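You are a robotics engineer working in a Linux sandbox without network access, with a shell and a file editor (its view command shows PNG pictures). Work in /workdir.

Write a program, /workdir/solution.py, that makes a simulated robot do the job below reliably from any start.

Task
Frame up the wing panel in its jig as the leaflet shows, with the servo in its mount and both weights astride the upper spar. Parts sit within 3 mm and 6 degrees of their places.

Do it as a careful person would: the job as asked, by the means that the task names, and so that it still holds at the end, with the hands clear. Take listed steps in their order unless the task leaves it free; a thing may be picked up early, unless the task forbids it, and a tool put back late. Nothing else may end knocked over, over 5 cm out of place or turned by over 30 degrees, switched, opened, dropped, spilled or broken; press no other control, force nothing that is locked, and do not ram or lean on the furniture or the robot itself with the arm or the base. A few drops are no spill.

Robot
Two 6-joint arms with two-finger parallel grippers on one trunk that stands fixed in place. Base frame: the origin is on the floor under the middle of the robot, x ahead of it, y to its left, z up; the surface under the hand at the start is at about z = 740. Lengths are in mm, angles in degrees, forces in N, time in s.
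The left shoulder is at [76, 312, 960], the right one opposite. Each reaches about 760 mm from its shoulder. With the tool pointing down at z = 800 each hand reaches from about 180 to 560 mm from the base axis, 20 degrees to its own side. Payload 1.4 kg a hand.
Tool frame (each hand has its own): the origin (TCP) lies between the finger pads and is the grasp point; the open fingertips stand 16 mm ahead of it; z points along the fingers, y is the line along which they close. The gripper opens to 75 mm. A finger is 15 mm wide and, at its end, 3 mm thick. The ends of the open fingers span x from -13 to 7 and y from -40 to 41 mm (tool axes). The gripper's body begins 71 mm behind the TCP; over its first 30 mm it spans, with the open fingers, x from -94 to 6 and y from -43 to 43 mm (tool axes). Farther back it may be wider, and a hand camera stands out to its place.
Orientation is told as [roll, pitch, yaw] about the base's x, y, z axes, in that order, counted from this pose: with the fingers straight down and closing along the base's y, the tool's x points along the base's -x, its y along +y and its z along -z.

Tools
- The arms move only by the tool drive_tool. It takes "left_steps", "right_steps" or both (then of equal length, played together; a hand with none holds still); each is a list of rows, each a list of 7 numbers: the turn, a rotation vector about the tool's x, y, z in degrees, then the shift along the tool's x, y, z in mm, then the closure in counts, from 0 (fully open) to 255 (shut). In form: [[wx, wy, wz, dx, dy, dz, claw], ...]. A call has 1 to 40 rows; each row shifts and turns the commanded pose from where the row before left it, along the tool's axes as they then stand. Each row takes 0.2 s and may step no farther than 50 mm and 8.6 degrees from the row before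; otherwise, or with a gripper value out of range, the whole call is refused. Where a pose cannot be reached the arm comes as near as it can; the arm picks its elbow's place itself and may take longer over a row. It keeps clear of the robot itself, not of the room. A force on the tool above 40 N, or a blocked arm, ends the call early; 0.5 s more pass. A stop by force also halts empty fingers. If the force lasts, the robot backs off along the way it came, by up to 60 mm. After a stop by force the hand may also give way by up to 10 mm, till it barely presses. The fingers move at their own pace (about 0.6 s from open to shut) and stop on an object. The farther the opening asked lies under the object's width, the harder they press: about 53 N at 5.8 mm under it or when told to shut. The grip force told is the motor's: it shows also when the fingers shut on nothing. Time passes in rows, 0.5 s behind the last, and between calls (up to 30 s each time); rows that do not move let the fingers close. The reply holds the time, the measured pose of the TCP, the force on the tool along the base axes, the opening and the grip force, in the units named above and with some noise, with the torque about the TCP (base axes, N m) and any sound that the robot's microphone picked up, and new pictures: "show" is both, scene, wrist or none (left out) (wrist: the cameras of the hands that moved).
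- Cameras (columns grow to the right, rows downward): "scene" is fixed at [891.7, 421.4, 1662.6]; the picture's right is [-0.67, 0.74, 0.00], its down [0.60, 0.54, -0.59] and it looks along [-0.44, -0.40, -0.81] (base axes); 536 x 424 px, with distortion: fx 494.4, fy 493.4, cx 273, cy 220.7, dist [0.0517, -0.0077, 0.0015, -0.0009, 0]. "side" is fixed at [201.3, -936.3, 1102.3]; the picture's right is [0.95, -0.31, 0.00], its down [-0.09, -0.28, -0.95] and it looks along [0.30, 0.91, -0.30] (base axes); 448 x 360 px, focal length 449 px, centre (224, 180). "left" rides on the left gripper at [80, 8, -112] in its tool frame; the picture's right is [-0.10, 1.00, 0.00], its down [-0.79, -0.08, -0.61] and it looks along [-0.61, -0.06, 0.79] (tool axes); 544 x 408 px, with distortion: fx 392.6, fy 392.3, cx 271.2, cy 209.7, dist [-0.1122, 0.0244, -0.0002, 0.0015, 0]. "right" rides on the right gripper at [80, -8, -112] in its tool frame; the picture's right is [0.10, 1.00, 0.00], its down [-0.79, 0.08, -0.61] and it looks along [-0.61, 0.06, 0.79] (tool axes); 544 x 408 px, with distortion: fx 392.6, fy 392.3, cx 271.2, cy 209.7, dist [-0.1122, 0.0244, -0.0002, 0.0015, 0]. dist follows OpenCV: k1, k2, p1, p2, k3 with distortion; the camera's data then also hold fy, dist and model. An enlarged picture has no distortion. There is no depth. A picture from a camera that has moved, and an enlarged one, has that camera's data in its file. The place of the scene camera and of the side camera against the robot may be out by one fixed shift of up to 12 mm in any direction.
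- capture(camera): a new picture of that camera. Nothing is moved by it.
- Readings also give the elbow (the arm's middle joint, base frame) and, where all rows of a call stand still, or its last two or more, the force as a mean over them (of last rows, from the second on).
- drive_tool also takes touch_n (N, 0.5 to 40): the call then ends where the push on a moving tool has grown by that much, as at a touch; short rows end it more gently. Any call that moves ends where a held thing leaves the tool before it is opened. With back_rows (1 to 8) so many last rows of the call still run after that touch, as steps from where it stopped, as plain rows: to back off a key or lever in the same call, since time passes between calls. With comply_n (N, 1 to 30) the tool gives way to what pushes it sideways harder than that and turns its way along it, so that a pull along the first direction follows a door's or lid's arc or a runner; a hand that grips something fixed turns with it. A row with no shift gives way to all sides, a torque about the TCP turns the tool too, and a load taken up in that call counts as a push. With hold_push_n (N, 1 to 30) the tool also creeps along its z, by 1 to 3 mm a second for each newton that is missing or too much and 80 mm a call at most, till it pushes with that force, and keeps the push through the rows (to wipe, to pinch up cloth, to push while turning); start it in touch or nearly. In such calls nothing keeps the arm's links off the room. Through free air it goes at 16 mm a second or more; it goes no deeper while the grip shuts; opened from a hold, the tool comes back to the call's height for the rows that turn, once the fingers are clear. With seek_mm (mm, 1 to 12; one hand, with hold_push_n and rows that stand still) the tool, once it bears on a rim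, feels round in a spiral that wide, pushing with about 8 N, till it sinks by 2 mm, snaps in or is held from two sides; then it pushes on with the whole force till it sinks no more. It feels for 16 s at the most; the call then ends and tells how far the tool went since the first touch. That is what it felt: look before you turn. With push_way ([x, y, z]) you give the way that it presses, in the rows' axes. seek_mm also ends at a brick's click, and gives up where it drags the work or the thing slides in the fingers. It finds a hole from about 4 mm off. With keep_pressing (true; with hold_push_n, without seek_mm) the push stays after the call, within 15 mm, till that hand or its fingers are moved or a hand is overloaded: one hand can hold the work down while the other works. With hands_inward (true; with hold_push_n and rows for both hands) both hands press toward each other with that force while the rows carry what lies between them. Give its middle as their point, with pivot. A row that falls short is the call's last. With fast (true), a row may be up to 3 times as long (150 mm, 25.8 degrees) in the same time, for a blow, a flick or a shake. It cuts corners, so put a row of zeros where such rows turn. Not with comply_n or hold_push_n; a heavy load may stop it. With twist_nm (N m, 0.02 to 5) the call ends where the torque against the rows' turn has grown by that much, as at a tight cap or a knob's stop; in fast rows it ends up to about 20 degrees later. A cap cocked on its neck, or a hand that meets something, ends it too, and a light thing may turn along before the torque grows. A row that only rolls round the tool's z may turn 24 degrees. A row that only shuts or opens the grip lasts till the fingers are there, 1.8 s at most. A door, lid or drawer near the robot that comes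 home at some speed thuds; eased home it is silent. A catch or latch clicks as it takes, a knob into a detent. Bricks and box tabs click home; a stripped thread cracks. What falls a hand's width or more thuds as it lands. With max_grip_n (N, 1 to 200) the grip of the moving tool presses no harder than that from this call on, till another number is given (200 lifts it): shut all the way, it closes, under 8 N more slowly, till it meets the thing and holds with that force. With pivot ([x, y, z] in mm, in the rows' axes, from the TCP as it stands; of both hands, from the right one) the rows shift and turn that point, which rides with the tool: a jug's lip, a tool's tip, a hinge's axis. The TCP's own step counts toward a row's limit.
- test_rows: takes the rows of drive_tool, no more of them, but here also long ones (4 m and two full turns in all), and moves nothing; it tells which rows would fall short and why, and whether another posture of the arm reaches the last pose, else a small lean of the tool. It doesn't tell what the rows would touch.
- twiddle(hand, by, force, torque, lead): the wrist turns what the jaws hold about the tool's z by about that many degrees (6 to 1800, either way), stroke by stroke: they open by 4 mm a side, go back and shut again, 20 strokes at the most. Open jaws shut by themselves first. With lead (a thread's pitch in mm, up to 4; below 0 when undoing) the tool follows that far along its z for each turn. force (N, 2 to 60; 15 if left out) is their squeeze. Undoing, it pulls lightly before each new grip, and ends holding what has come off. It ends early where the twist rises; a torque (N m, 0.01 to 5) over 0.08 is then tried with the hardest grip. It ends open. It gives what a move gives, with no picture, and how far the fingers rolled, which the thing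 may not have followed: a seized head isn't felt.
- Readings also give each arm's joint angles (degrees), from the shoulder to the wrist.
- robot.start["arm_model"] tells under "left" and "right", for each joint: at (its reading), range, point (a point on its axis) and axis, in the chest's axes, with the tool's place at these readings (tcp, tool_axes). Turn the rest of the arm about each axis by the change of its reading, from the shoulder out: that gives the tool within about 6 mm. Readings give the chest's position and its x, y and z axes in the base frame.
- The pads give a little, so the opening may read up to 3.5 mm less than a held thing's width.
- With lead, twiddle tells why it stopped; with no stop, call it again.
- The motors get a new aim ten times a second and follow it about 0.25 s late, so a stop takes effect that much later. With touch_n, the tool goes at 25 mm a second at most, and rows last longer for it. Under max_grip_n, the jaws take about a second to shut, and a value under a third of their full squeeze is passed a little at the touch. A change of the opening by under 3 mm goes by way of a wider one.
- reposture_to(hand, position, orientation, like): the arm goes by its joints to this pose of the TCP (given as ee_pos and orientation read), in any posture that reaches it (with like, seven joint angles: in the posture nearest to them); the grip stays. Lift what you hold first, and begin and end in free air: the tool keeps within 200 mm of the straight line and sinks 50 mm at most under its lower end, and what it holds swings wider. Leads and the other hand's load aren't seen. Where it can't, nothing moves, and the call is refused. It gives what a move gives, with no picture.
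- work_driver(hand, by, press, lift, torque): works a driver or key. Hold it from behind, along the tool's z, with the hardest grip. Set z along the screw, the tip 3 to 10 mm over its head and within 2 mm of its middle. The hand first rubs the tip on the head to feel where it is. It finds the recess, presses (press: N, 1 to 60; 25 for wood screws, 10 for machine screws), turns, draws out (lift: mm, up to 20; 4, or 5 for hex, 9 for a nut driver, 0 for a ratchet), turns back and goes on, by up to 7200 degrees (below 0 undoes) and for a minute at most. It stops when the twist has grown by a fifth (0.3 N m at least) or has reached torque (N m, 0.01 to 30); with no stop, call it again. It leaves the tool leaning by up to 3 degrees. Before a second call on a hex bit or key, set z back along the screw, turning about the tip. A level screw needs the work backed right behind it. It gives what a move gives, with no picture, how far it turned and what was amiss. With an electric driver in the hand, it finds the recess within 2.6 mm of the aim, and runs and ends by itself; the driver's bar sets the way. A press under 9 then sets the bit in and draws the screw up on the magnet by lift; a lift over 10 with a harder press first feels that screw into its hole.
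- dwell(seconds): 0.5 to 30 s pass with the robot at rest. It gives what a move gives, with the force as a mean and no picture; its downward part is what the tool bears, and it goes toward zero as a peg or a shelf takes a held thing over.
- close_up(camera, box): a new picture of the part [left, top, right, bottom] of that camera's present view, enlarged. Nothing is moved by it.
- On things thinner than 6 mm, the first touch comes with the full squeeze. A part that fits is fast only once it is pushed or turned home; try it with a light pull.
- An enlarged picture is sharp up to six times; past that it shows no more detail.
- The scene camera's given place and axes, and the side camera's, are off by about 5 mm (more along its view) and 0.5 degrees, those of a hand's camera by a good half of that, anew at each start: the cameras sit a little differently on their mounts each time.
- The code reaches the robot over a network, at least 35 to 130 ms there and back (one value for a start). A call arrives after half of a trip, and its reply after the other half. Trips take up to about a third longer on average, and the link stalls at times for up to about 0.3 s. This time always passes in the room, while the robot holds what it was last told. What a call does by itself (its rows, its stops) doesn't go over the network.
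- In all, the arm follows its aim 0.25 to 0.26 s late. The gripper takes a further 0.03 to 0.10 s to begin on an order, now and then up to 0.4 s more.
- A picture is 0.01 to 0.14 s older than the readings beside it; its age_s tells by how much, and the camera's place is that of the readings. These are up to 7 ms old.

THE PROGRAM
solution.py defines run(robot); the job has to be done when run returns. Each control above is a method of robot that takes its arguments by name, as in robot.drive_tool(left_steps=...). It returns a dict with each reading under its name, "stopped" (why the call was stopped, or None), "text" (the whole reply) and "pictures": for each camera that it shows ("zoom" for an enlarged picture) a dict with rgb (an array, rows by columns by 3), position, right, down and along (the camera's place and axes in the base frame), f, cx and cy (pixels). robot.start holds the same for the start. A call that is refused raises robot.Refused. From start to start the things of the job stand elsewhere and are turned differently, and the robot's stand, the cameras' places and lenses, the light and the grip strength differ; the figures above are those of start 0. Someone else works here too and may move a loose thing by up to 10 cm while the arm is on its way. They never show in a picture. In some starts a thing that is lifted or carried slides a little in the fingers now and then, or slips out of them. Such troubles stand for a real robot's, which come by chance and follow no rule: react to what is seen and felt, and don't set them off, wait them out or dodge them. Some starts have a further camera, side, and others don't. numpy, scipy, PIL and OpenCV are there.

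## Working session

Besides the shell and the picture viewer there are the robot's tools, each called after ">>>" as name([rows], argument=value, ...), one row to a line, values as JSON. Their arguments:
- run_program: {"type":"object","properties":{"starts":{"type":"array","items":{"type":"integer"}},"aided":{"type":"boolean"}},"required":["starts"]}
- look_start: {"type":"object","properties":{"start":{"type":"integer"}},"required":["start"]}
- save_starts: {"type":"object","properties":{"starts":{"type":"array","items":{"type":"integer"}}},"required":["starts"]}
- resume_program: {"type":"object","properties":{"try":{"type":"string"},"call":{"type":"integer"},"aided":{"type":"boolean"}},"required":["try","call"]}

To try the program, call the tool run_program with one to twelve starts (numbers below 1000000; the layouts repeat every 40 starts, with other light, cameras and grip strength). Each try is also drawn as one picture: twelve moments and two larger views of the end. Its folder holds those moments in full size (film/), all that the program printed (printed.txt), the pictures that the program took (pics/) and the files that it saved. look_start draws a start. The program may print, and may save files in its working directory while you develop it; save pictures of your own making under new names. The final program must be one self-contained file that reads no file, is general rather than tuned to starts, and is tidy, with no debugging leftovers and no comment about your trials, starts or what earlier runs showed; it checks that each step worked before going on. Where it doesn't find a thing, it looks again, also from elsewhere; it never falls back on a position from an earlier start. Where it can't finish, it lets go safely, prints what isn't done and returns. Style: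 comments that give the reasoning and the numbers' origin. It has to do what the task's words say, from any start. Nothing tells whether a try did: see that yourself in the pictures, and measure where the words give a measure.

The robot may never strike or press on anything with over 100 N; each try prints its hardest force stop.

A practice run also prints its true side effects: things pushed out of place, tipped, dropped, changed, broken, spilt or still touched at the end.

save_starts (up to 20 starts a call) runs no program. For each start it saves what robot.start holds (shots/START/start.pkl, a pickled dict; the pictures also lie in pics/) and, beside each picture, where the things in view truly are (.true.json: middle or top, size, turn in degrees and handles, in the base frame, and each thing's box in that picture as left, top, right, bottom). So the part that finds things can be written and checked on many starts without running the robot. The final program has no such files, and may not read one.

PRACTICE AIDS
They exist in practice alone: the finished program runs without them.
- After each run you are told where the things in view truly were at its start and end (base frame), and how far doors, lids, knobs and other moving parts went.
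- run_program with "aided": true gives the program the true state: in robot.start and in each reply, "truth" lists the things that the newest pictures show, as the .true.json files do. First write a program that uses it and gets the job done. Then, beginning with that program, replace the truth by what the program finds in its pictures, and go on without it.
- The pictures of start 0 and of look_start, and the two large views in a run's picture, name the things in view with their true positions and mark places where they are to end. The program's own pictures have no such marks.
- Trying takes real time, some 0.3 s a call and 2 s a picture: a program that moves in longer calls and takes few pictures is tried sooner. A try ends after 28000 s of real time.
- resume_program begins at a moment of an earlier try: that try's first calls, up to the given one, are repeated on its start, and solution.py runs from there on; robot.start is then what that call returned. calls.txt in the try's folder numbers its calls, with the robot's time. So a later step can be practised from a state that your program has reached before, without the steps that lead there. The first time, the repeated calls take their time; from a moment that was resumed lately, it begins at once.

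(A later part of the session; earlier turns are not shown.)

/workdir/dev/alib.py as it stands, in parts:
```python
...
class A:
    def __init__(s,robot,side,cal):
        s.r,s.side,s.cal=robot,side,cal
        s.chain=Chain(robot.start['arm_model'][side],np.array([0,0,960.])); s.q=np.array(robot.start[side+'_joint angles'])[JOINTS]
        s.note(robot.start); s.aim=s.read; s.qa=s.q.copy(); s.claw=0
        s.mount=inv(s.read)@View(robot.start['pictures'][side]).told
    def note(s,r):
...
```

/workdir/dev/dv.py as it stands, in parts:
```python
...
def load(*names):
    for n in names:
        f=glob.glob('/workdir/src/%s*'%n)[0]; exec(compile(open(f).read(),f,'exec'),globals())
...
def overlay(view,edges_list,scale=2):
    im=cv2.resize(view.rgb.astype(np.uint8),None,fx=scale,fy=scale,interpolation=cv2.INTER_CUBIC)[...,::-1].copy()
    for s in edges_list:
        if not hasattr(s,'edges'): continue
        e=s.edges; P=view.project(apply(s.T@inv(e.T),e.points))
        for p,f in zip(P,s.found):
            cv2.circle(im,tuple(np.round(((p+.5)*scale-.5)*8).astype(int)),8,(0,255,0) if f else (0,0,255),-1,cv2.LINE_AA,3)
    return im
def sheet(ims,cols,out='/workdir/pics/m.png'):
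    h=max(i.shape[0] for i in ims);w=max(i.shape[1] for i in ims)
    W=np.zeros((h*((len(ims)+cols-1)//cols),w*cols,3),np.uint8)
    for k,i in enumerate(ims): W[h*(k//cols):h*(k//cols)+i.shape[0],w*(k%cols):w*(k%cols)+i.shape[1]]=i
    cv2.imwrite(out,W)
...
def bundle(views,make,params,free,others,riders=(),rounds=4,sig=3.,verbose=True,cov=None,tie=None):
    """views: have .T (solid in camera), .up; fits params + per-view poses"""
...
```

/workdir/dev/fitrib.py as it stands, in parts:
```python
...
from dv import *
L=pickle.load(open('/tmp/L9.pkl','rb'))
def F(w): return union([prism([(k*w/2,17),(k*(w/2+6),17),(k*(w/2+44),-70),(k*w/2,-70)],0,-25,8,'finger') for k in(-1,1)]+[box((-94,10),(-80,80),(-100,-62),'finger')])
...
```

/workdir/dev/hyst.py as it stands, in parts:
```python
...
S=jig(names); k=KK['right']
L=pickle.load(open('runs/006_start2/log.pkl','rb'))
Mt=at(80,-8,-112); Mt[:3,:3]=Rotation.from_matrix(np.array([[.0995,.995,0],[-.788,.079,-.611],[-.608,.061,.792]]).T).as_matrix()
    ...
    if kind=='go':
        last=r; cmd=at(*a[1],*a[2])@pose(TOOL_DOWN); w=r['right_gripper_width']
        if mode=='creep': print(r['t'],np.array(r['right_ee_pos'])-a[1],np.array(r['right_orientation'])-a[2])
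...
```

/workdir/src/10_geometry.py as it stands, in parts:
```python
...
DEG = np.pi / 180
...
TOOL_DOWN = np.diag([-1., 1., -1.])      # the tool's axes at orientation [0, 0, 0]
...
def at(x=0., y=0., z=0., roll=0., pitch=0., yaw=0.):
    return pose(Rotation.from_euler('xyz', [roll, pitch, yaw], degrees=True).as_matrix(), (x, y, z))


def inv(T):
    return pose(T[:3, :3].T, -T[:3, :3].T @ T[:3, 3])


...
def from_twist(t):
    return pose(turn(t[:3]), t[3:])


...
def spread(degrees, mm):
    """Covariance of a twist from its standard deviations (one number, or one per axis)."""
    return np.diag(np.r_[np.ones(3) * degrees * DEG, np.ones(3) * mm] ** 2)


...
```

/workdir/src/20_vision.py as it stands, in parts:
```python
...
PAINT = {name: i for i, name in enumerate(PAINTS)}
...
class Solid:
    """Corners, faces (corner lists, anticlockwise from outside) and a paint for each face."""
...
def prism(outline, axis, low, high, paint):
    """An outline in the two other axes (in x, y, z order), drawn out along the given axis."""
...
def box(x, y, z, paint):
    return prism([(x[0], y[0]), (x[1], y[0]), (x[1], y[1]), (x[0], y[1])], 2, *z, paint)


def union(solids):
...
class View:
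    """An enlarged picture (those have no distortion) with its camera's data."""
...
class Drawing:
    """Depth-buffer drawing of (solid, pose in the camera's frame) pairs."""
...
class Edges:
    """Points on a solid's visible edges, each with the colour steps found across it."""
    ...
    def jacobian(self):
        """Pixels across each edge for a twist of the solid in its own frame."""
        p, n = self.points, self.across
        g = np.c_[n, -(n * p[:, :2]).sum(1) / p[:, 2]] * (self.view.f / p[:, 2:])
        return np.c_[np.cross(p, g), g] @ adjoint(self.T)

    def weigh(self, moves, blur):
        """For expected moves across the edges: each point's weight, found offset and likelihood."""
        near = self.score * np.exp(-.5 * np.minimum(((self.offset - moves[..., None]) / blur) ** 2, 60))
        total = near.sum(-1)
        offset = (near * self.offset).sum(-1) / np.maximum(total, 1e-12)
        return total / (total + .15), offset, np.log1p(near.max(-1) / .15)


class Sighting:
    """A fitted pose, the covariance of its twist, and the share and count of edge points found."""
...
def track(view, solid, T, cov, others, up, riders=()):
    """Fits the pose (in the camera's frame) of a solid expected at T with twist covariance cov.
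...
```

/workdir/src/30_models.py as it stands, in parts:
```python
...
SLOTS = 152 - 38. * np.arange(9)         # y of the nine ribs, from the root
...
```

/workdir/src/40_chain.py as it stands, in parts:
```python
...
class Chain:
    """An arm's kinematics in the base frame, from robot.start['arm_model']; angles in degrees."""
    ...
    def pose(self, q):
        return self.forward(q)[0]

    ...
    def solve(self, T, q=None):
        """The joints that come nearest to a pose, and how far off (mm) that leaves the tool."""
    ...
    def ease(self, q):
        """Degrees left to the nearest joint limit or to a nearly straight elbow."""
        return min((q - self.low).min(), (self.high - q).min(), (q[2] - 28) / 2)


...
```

View /workdir/pics/m.png

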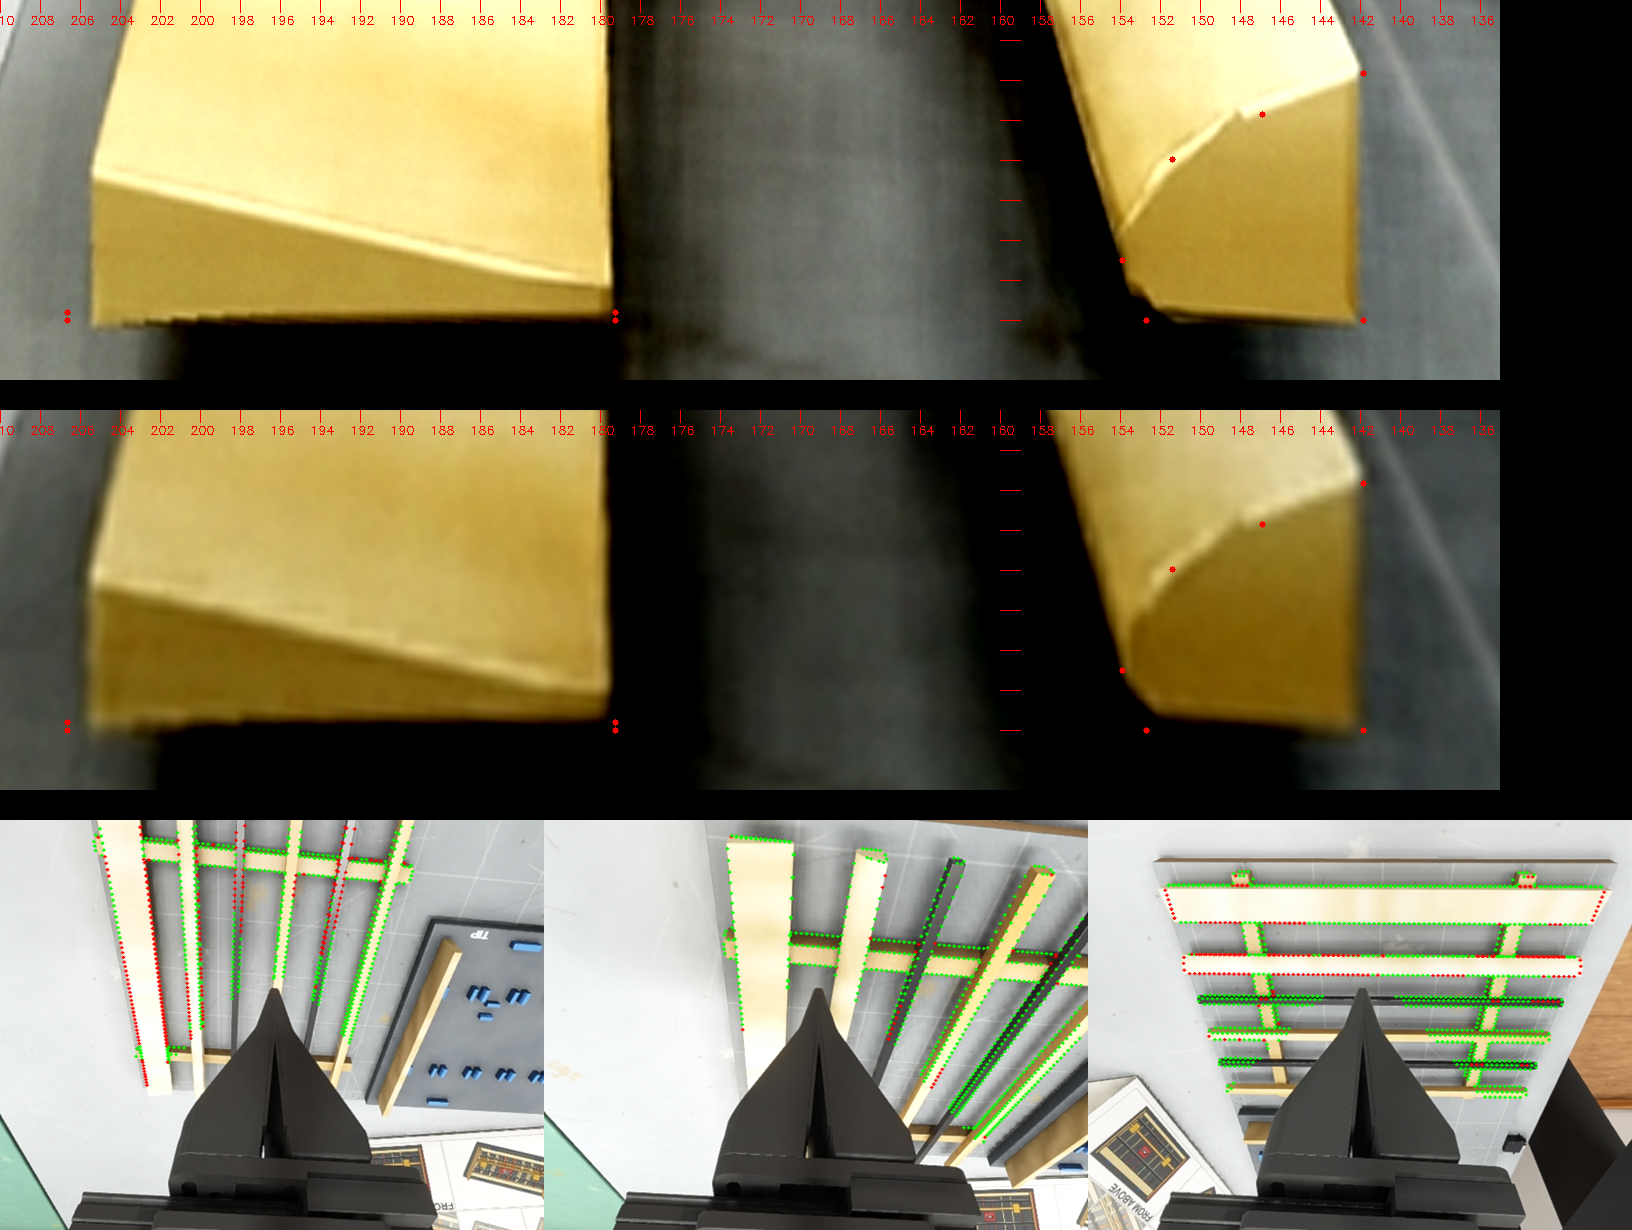

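```bash
cd /workdir
cat > /tmp/a.py <<'E'
import sys; sys.path.insert(0,'/workdir/dev')
from dv import *
S=pickle.load(open('shots/0/start.pkl','rb')); CH={h:Chain(S['arm_model'][h],np.array([0,0,960.])) for h in ('left','right')}
lay={}
for i in range(20):
    T={}
    for f in glob.glob(f'shots/{i}/pics/*.true.json'):
        for t in json.load(open(f))['things']: T.setdefault(t['name'],set()).add(tuple(t['centre'])+(t['yaw'],t['tilt']))
    r=sorted(T['orange servo rib'],key=lambda c:c[1])[0]; j=(r[0]-35,r[1]-229); lay.setdefault(j,[]).append(i)
    print(i,j,T.get('servo mount'),T.get('leading edge strip'))
print(lay)
for j in sorted(lay):
    out=[]
    for h,yaw in (('right',-90),('left',90)):
        for gy in (-19,-57):
            for roll in range(0,30,2):
                best=max([(CH[h].ease(q) if m<.2 else -9,p) for p in (0,-15,-25,-35,-45) for q,m in [CH[h].solve(at(j[0]+88.5,j[1]+(gy if h=='right' else -gy),766+17,yaw=0,pitch=-roll)@at(yaw=yaw,pitch=p)@pose(TOOL_DOWN))]])
                if best[0]>2: break
            out.append((h,gy,roll,best[1]))
    print(j,out)
E
python3 /tmp/a.py
```

```text
0 (467.0, -60.0) {(264.0, -239.0, 757.0, 40.0, 32)} {(432.0, -430.0, 770.0, 0.0, 0)}
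1 (467.0, -110.0) {(330.0, 234.0, 757.0, 68.0, 0)} {(546.0, -612.0, 746.0, 13.0, 0)}
2 (467.0, -160.0) {(288.0, -66.0, 757.0, 142.0, 0)} {(432.0, -530.0, 770.0, 0.0, 0)}
3 (517.0, -110.0) {(326.0, -140.0, 757.0, -122.0, 0)} {(476.0, -612.0, 746.0, 167.0, 0)}
4 (517.0, -110.0) {(312.0, -92.0, 756.0, -112.0, 30)} {(482.0, -480.0, 770.0, 0.0, 0)}
5 (467.0, -160.0) {(268.0, -56.0, 757.0, -66.0, 0)} {(472.0, -693.0, 746.0, -7.0, 0)}
6 (467.0, -160.0) {(308.0, -324.0, 757.0, -47.0, 0)} {(463.0, -650.0, 746.0, -176.0, 0)}
7 (517.0, -110.0) {(344.0, -262.0, 757.0, 9.0, 0)} {(482.0, -480.0, 770.0, 0.0, 0)}
8 (417.0, -60.0) {(321.0, 258.0, 757.0, -124.0, 0)} {(382.0, -430.0, 770.0, 0.0, 0)}
9 (467.0, -60.0) {(362.0, 325.0, 757.0, -121.0, 0)} {(432.0, -430.0, 770.0, 0.0, 0)}
10 (417.0, -110.0) {(211.0, 191.0, 754.0, 85.0, 34)} {(382.0, -480.0, 770.0, 0.0, 0)}
11 (467.0, -110.0) {(259.0, -101.0, 754.0, -16.0, 27)} {(432.0, -480.0, 770.0, 0.0, 0)}
12 (467.0, -160.0) {(366.0, 265.0, 757.0, -5.0, 0)} {(432.0, -530.0, 770.0, 0.0, 0)}
13 (467.0, -10.0) {(259.0, 203.0, 754.0, -116.0, 25)} {(432.0, -380.0, 770.0, 0.0, 0)}
14 (517.0, -60.0) {(328.0, 92.0, 757.0, 142.0, 0)} {(482.0, -430.0, 770.0, 0.0, 0)}
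15 (517.0, -110.0) {(359.0, -126.0, 757.0, 108.0, 0)} {(482.0, -480.0, 770.0, 0.0, 0)}
16 (517.0, -10.0) {(340.0, -64.0, 757.0, -105.0, 0)} {(482.0, -380.0, 770.0, 0.0, 0)}
17 (517.0, -110.0) {(301.0, -98.0, 752.0, 105.0, 26)} {(482.0, -480.0, 770.0, 0.0, 0)}
18 (417.0, -60.0) {(253.0, -71.0, 757.0, 145.0, 0)} {(382.0, -430.0, 770.0, 0.0, 0)}
19 (517.0, -10.0) {(363.0, 155.0, 757.0, 134.0, 0)} {(482.0, -380.0, 770.0, 0.0, 0)}
{(467.0, -60.0): [0, 9], (467.0, -110.0): [1, 11], (467.0, -160.0): [2, 5, 6, 12], (517.0, -110.0): [3, 4, 7, 15, 17], (417.0, -60.0): [8, 18], (417.0, -110.0): [10], (467.0, -10.0): [13], (517.0, -60.0): [14], (517.0, -10.0): [16, 19]}
(417.0, -110.0) [('right', -19, 0, 0), ('right', -57, 0, 0), ('left', -19, 28, 0), ('left', -57, 28, 0)]
(417.0, -60.0) [('right', -19, 0, 0), ('right', -57, 0, 0), ('left', -19, 28, 0), ('left', -57, 28, 0)]
(467.0, -160.0) [('right', -19, 0, 0), ('right', -57, 0, 0), ('left', -19, 28, 0), ('left', -57, 28, 0)]
(467.0, -110.0) [('right', -19, 0, 0), ('right', -57, 0, 0), ('left', -19, 28, 0), ('left', -57, 28, 0)]
(467.0, -60.0) [('right', -19, 2, 0), ('right', -57, 0, 0), ('left', -19, 28, 0), ('left', -57, 28, 0)]
(467.0, -10.0) [('right', -19, 6, 0), ('right', -57, 2, 0), ('left', -19, 28, 0), ('left', -57, 4, 0)]
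(517.0, -110.0) [('right', -19, 10, 0), ('right', -57, 8, 0), ('left', -19, 28, 0), ('left', -57, 28, 0)]
(517.0, -60.0) [('right', -19, 12, 0), ('right', -57, 10, 0), ('left', -19, 28, 0), ('left', -57, 28, 0)]
(517.0, -10.0) [('right', -19, 18, 0), ('right', -57, 14, 0), ('left', -19, 20, 0), ('left', -57, 16, 0)]
```

```bash
cd /workdir && cat > /tmp/a.py <<'E'
import sys; sys.path.insert(0,'/workdir/dev')
from dv import *
S=pickle.load(open('shots/0/start.pkl','rb')); CH={h:Chain(S['arm_model'][h],np.array([0,0,960.])) for h in ('left','right')}
def ease(h,T):
    q,m=CH[h].solve(T@pose(TOOL_DOWN)); return CH[h].ease(q) if m<.2 else -9
for j in [(417,-160),(417,-10),(467,-160),(467,-110),(467,-10),(517,-160),(517,-110),(517,-60),(517,-10)]:
    row=[]
    for h in CH:
        r=[]
        for y in SLOTS:
            ok=[p for p in range(0,-46,-5) if min(ease(h,at(j[0]-35,j[1]+y,766+z,pitch=p)) for z in (30,70))>5]
            r.append('%3d'%ok[0] if ok else '  .')
        row.append(''.join(r))
    rk=[]
    for k in (0,8):
        ok=[p for p in range(0,-46,-5) if min(ease('left',at(j[0],j[1]+201+28*k,766+z,pitch=p)) for z in (15,70))>5]; rk.append((ok[0],ok[-1]))
    out=[]
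    for x in (-25,32,57):
        for roll in range(0,30,2):
            best=max([(round(ease('right',at(j[0]+x,j[1]-19,766+35,pitch=-roll)@at(yaw=yaw,pitch=p))),-abs(p),yaw,p) for p in (0,-15,-30,15,30) for yaw in(-90,90)])
            if best[0]>3: break
        out.append((x,roll,int(best[0]),*best[2:],int(ease('right',at(j[0]+x,j[1]-19,766+35,yaw=-90)))))
    print(j,'L',row[0],' R',row[1],rk,out)
E
python3 /tmp/a.py
```

```text
(417, -160) L   0  0-10-20-35  .  .  .  .  R   0  0  0  0  0  0  0  0  0 [(0, -45), (0, -45)] [(-25, 0, 43, 90, -30, 14), (32, 0, 36, 90, -30, 16), (57, 0, 32, 90, -30, 17)]
(417, -10) L   0  0  0  0  0  0-10-20-35  R -30-15 -5  0  0  0  0  0  0 [(0, -45), (0, -45)] [(-25, 0, 38, 90, -30, -9), (32, 0, 29, 90, -30, -9), (57, 0, 25, 90, -30, -9)]
(467, -160) L  -5-10-20-30-45  .  .  .  .  R   0  0  0  0  0  0  0  0  0 [(-5, -45), (0, -45)] [(-25, 0, 37, 90, -30, 16), (32, 0, 28, -90, 30, 18), (57, 0, 23, -90, 15, 18)]
(467, -110) L   0  0-10-20-30-40  .  .  .  R -10 -5  0  0  0  0  0  0  0 [(0, -45), (0, -45)] [(-25, 0, 36, 90, -30, 9), (32, 0, 26, 90, -30, 11), (57, 0, 21, 90, -30, 12)]
(467, -10) L   0  0  0  0 -5-15-20-30-45  R -40-25-15-10  0  0  0  0  0 [(0, -45), (0, -45)] [(-25, 0, 30, 90, -30, -9), (32, 0, 20, 90, -30, 0), (57, 0, 13, 90, -30, 1)]
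(517, -160) L -15-25-30-40  .  .  .  .  .  R -15-10 -5  0  0  0  0  0  0 [(-15, -45), (0, -45)] [(-25, 0, 29, 90, -30, 17), (32, 0, 17, -90, 30, 13), (57, 0, 9, -90, 30, 4)]
(517, -110) L -10-15-20-30-40  .  .  .  .  R -25-15-10 -5  0  0  0  0  0 [(-10, -45), (0, -45)] [(-25, 0, 27, 90, -30, 11), (32, 0, 18, -90, 30, 10), (57, 0, 10, -90, 30, -9)]
(517, -60) L   0 -5-10-20-25-35-45  .  .  R -35-25-20-10 -5  0  0  0  0 [(-5, -45), (0, -45)] [(-25, 0, 25, 90, -30, 5), (32, 0, 15, -90, 30, 3), (57, 0, 9, -90, 30, -9)]
(517, -10) L   0  0 -5-10-15-25-30-40  .  R -45-35-30-20-15-10 -5  0  0 [(-5, -45), (-5, -45)] [(-25, 0, 21, 90, -30, 0), (32, 0, 9, -90, 30, -9), (57, 0, 5, -90, 30, -9)]
```

```bash
cd /workdir && cat > dev/fitsmall.py <<'E'
import sys; sys.path.insert(0,'/workdir/dev')
from fitrib import *
def frame(ox,oy,ix,iy,z,c): return [box((-ox,-ix),(-oy,oy),z,c),box((ix,ox),(-oy,oy),z,c),box((-ix,ix),(-oy,-iy),z,c),box((-ix,ix),(iy,oy),z,c)]
def mount(p): return union(frame(p['fx'],p['fy'],p['hx'],p['hy'],(p['b'],11),'red')+frame(p['bx'],p['by'],p['hx'],p['hy'],(0,p['b']),'red'))
def weight(p): return prism([(-p['x'],0),(-p['g'],0),(-p['g'],p['gh']),(p['g'],p['gh']),(p['g'],0),(p['x'],0),(p['x'],p['h']),(-p['x'],p['h'])],1,-p['y'],p['y'],'brass')
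rid=[(box((-400,400),(-600,600),(-20,0),'mat'),np.eye(4))]; out=[]
def go(make,P,idx,T0,free):
    V=[];S=make(P)
    for i in idx:
        e=L[i]; v=View(e['pic']); v.o=[(F(e['width']),inv(e['mount2']))]; C=inv(e['T']); v.up=C[:3,2]; v.e=e; best=None
        if V and e['box'][0]>0: best=track(v,S,V[-1].T,spread(.1,.3),v.o,v.up,rid)
        else:
          for k in range(16):
            T=C@T0@from_twist(np.random.default_rng(k).normal(size=6)*[0,0,.15,6,6,0]*(k>0)); s=track(v,S,T,spread([.5,.5,4],[3,3,1.5]),v.o,v.up,rid)
            if best is None or s.count>best.count: best=s
        s=best; v.T=s.T; v.s=s; V.append(v); W=e['T']@s.T; print(i,'%.2f'%s.share,W[:3,3],Rotation.from_matrix(W[:3,:3]).as_euler('xyz',degrees=True))
    bundle(V,make,P,free,lambda v:v.o,rid,rounds=6,sig=2,cov=spread(.3,.3)); return V
V=go(mount,dict(fx=16,fy=21,hx=6.4,hy=12,b=8,bx=14,by=16.5),[21,22,23,24,25,26,62,63],at(288-467,94,-14,yaw=52),['hx','hy','b','bx','by'])
out+=[overlay(V[i],[V[i].s],1) for i in (3,5,6)]
V=go(weight,dict(x=18,y=12.75,g=4.6,gh=10,h=26),[50,51,52,53,54,36,39,45,33],at(-70,290,-14,yaw=90),['x','y','g','gh','h'])
out+=[overlay(V[i],[V[i].s],1) for i in (1,3,4,5,6,7)]
sheet(out,3)
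E
python3 dev/fitsmall.py
```

```text
21 0.97 [-181.59   96.39   -9.44] [-0.02 -0.92 52.34]
22 0.99 [-181.72   96.55   -9.77] [-0.06 -0.96 52.63]
23 0.82 [-181.43   96.54  -10.33] [ 0.95 -1.1  52.78]
24 0.80 [-181.59   96.75  -10.39] [ 0.98 -1.31 52.76]
25 0.84 [-178.36   94.85  -10.08] [ 0.6   0.51 52.16]
26 0.92 [-178.28   95.12   -9.87] [ 0.53  0.42 52.34]
62 0.96 [-180.62   95.35  -12.19] [ 0.2  -0.2  52.83]
63 0.96 [-180.23   96.79  -11.19] [ 0.19 -0.34 52.9 ]
share 0.91 min 0.81
share 0.92 min 0.81
share 0.93 min 0.83
share 0.93 min 0.82
share 0.93 min 0.83
share 0.93 min 0.82
hx=6.43(0.02) hy=11.91(0.02) b=8.38(0.09) bx=15.88(0.04) by=16.47(0.09)
50 0.92 [-74.12 282.2  -13.94] [ 0.33  0.08 76.11]
51 0.74 [-73.85 282.15 -13.86] [ 0.43 -0.2  76.15]
52 1.00 [-68.76 287.47 -14.11] [-0.08 -0.59 76.  ]
53 1.00 [-69.05 286.27 -12.84] [-0.17 -0.1  75.98]
54 1.00 [-74.21 284.78 -16.6 ] [-0.26  0.16 76.62]
36 0.75 [-72.98 287.68 -13.45] [ 0.09 -0.09 85.29]
39 1.00 [-77.25 285.74 -14.94] [ 0.25 -0.1  76.04]
45 0.98 [-69.27 285.31 -14.36] [-0.11 -0.74 75.86]
33 0.44 [-71.26 284.07 -13.25] [ 0.06 -0.52 75.93]
share 0.79 min 0.00
share 0.79 min 0.00
share 0.79 min 0.00
share 0.79 min 0.00
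share 0.79 min 0.00
share 0.79 min 0.00
x=17.86(0.05) y=12.86(0.02) g=5.56(0.25) gh=9.41(0.93) h=25.59(0.13)
```

View /workdir/pics/m.png

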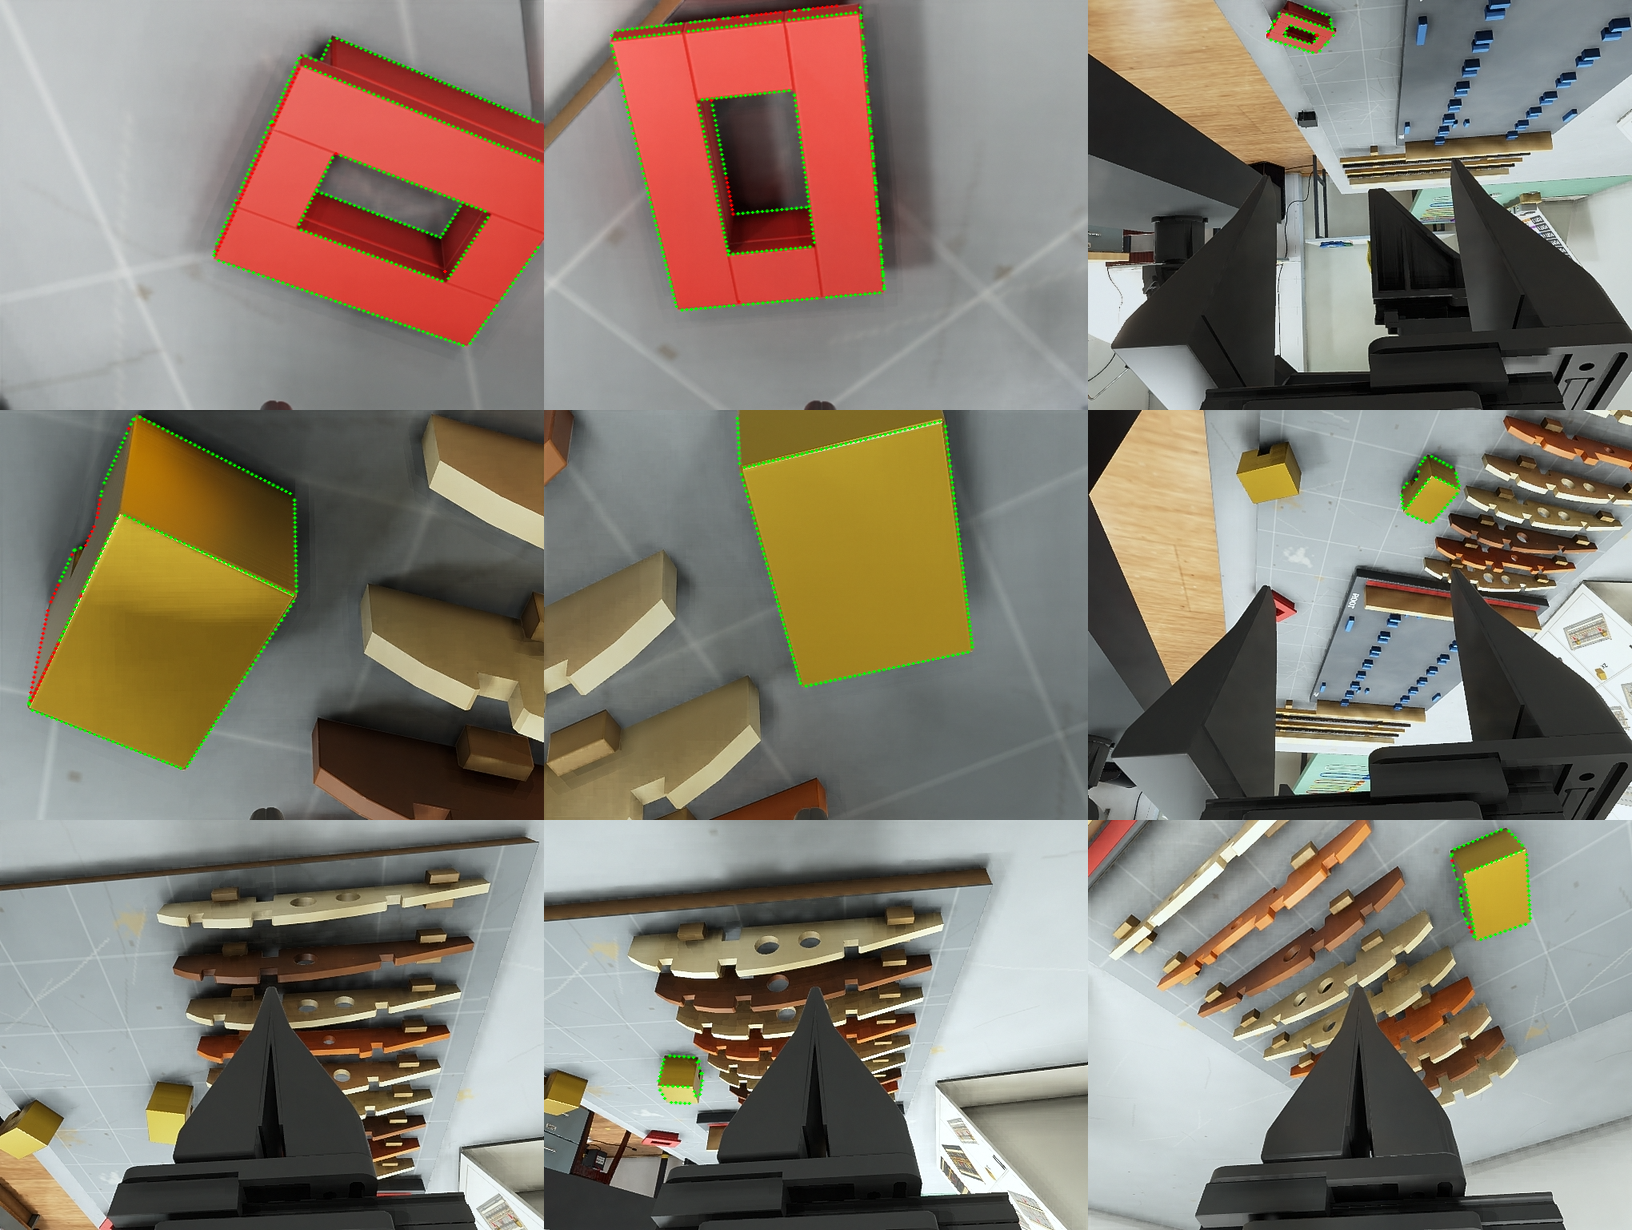

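```bash
cd /workdir && cat > dev/fitfinger.py <<'E'
import sys; sys.path.insert(0,'/workdir/dev')
from dv import *
L=pickle.load(open('/tmp/L9.pkl','rb'))
def loft(rings,paint):
    n=len(rings[0]); C=np.vstack(rings); m=len(rings)
    Fs=[list(range(n))[::-1],list(range(n*(m-1),n*m))]+[[k*n+i,k*n+(i+1)%n,k*n+n+(i+1)%n,k*n+n+i] for k in range(m-1) for i in range(n)]
    s=Solid(C,Fs,[PAINT[paint]]*len(Fs))
    return s if s.normals[0]@(C[0]-C.mean(0))>0 else Solid(C,[f[::-1] for f in Fs],s.paints)
P=dict(z1=-6,z2=-35,a0=5,a1=7,a2=7,a3=7,b0=-8,b1=-22,b2=-48,b3=-62,t0=2.5,t1=7,t2=17,t3=24,g=0.,z3=-56)
def hand(p,w):
    return union([loft([[(a,s*(w/2+p['g']),z),(a,s*(w/2+t),z),(b,s*(w/2+t*.8),z),(b,s*(w/2+p['g']),z)] for z,a,b,t in zip((16,p['z1'],p['z2'],p['z3']),*[[p[c+str(i)] for i in range(4)] for c in 'abt'])],'black') for s in(-1,1)])
BODY=box((-94,9),(-70,70),(-100,-57),'finger')
V=[]
for i in (54,56,57,58,59,60,61,62,0,5,6,16): e=L[i]; v=View(e['pic']); v.w=e['width']; v.k=e['side']; v.T0=inv(e['mount']); V.append(v)
m={e['side']:e['mount'] for e in L}
for kind,a,r in pickle.load(open('runs/006_start2/log.pkl','rb')):
    if kind=='mark': mode=a
    if kind=='go': last=r
    if kind=='zoom' and mode=='fingers': v=View(r['pictures']['zoom']); v.w=last['right_gripper_width']; v.k='right'; v.T0=inv(m['right']); V.append(v)
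for i in (62,63,64,65,66,67):
    e=L[i]; v=View(e['pic']); v.w=e['others']['right'][1]; v.k='o%d'%(i if i<64 else i//2*2 if 0 else {64:63,66:65}.get(i,i)); v.T0=None; v.e=e; 
print([(v.k,v.w) for v in V])
X={v.k:np.zeros(6) for v in V}; keys=list(P); ks=list(X)
for v in V: v.up=-v.T0[:3,2]
for it,(reach,blur) in enumerate([(25,10),(18,7),(12,5),(8,3),(6,2),(5,1.5),(4,1),(4,1)]):
    n=len(keys)+6*len(ks); H=np.zeros((n,n)); g=np.zeros(n); out=[]
    pr=np.r_[[1/5.**2]*len(keys),np.tile(1/np.diag(spread(.4,2.)),len(ks))]; H+=np.diag(pr); g[len(keys):]-=(pr[len(keys):]*np.concatenate([X[k] for k in ks]))
    for v in V:
        S=hand(P,v.w); T=v.T0@from_twist(X[v.k]); e=Edges(v,Drawing(v,[(S,T),(BODY,T)],v.up),S,T,reach,spacing=4)
        w,off,_=e.weigh(np.zeros(len(e.points)),blur); J=e.jacobian(); A=np.zeros((len(w),n)); w=w*.2
        for j,k in enumerate(keys):
            d=(hand({**P,k:P[k]+.01},v.w).corners-S.corners)/.01; A[:,j]=(J[:,3:]*(d[e.edge[:,0]]*(1-e.share[:,None])+d[e.edge[:,1]]*e.share[:,None])).sum(1)
        j=len(keys)+6*ks.index(v.k); A[:,j:j+6]=J; H+=(A.T*w)@A; g+=(A.T*w)@off
        s=Sighting(T,None); s.edges=e; s.found=w>.1; out.append(overlay(v,[s],1))
    d=np.linalg.solve(H,g)
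    for k,x in zip(keys,d): P[k]+=x
    for j,k in enumerate(ks): X[k]+=d[len(keys)+6*j:][:6]
print({k:round(float(x),2) for k,x in P.items()},{k:x/[DEG,DEG,DEG,1,1,1] for k,x in X.items()})
sheet([out[i] for i in (0,1,3,4,6,8,10,13,14,15,16,17) if i<len(out)],4)
E
python3 dev/fitfinger.py
```

```text
[('left', 75.1), ('left', 37.0), ('left', 37.0), ('left', 12.1), ('left', 12.1), ('left', 0.2), ('left', 0.2), ('left', 75.0), ('right', 0.0), ('right', 0.0), ('right', 0.0), ('right', 0.0), ('right', 74.9), ('right', 74.9), ('right', 51.1), ('right', 51.1), ('right', 28.0), ('right', 28.0), ('right', 12.3), ('right', 12.3), ('right', 0.0), ('right', 0.0)]
{'z1': -15.46, 'z2': -66.23, 'a0': 2.92, 'a1': 6.7, 'a2': 7.38, 'a3': 8.12, 'b0': -10.1, 'b1': -31.46, 'b2': -52.51, 'b3': -62.0, 't0': 2.9, 't1': 6.11, 't2': 26.56, 't3': 23.68, 'g': 0.17, 'z3': -56.11} {'left': array([ 0.26,  0.29, -0.07, -0.01, -0.26,  0.81]), 'right': array([-0.57, -0.27, -0.04, -0.05,  0.37,  1.2 ])}
```

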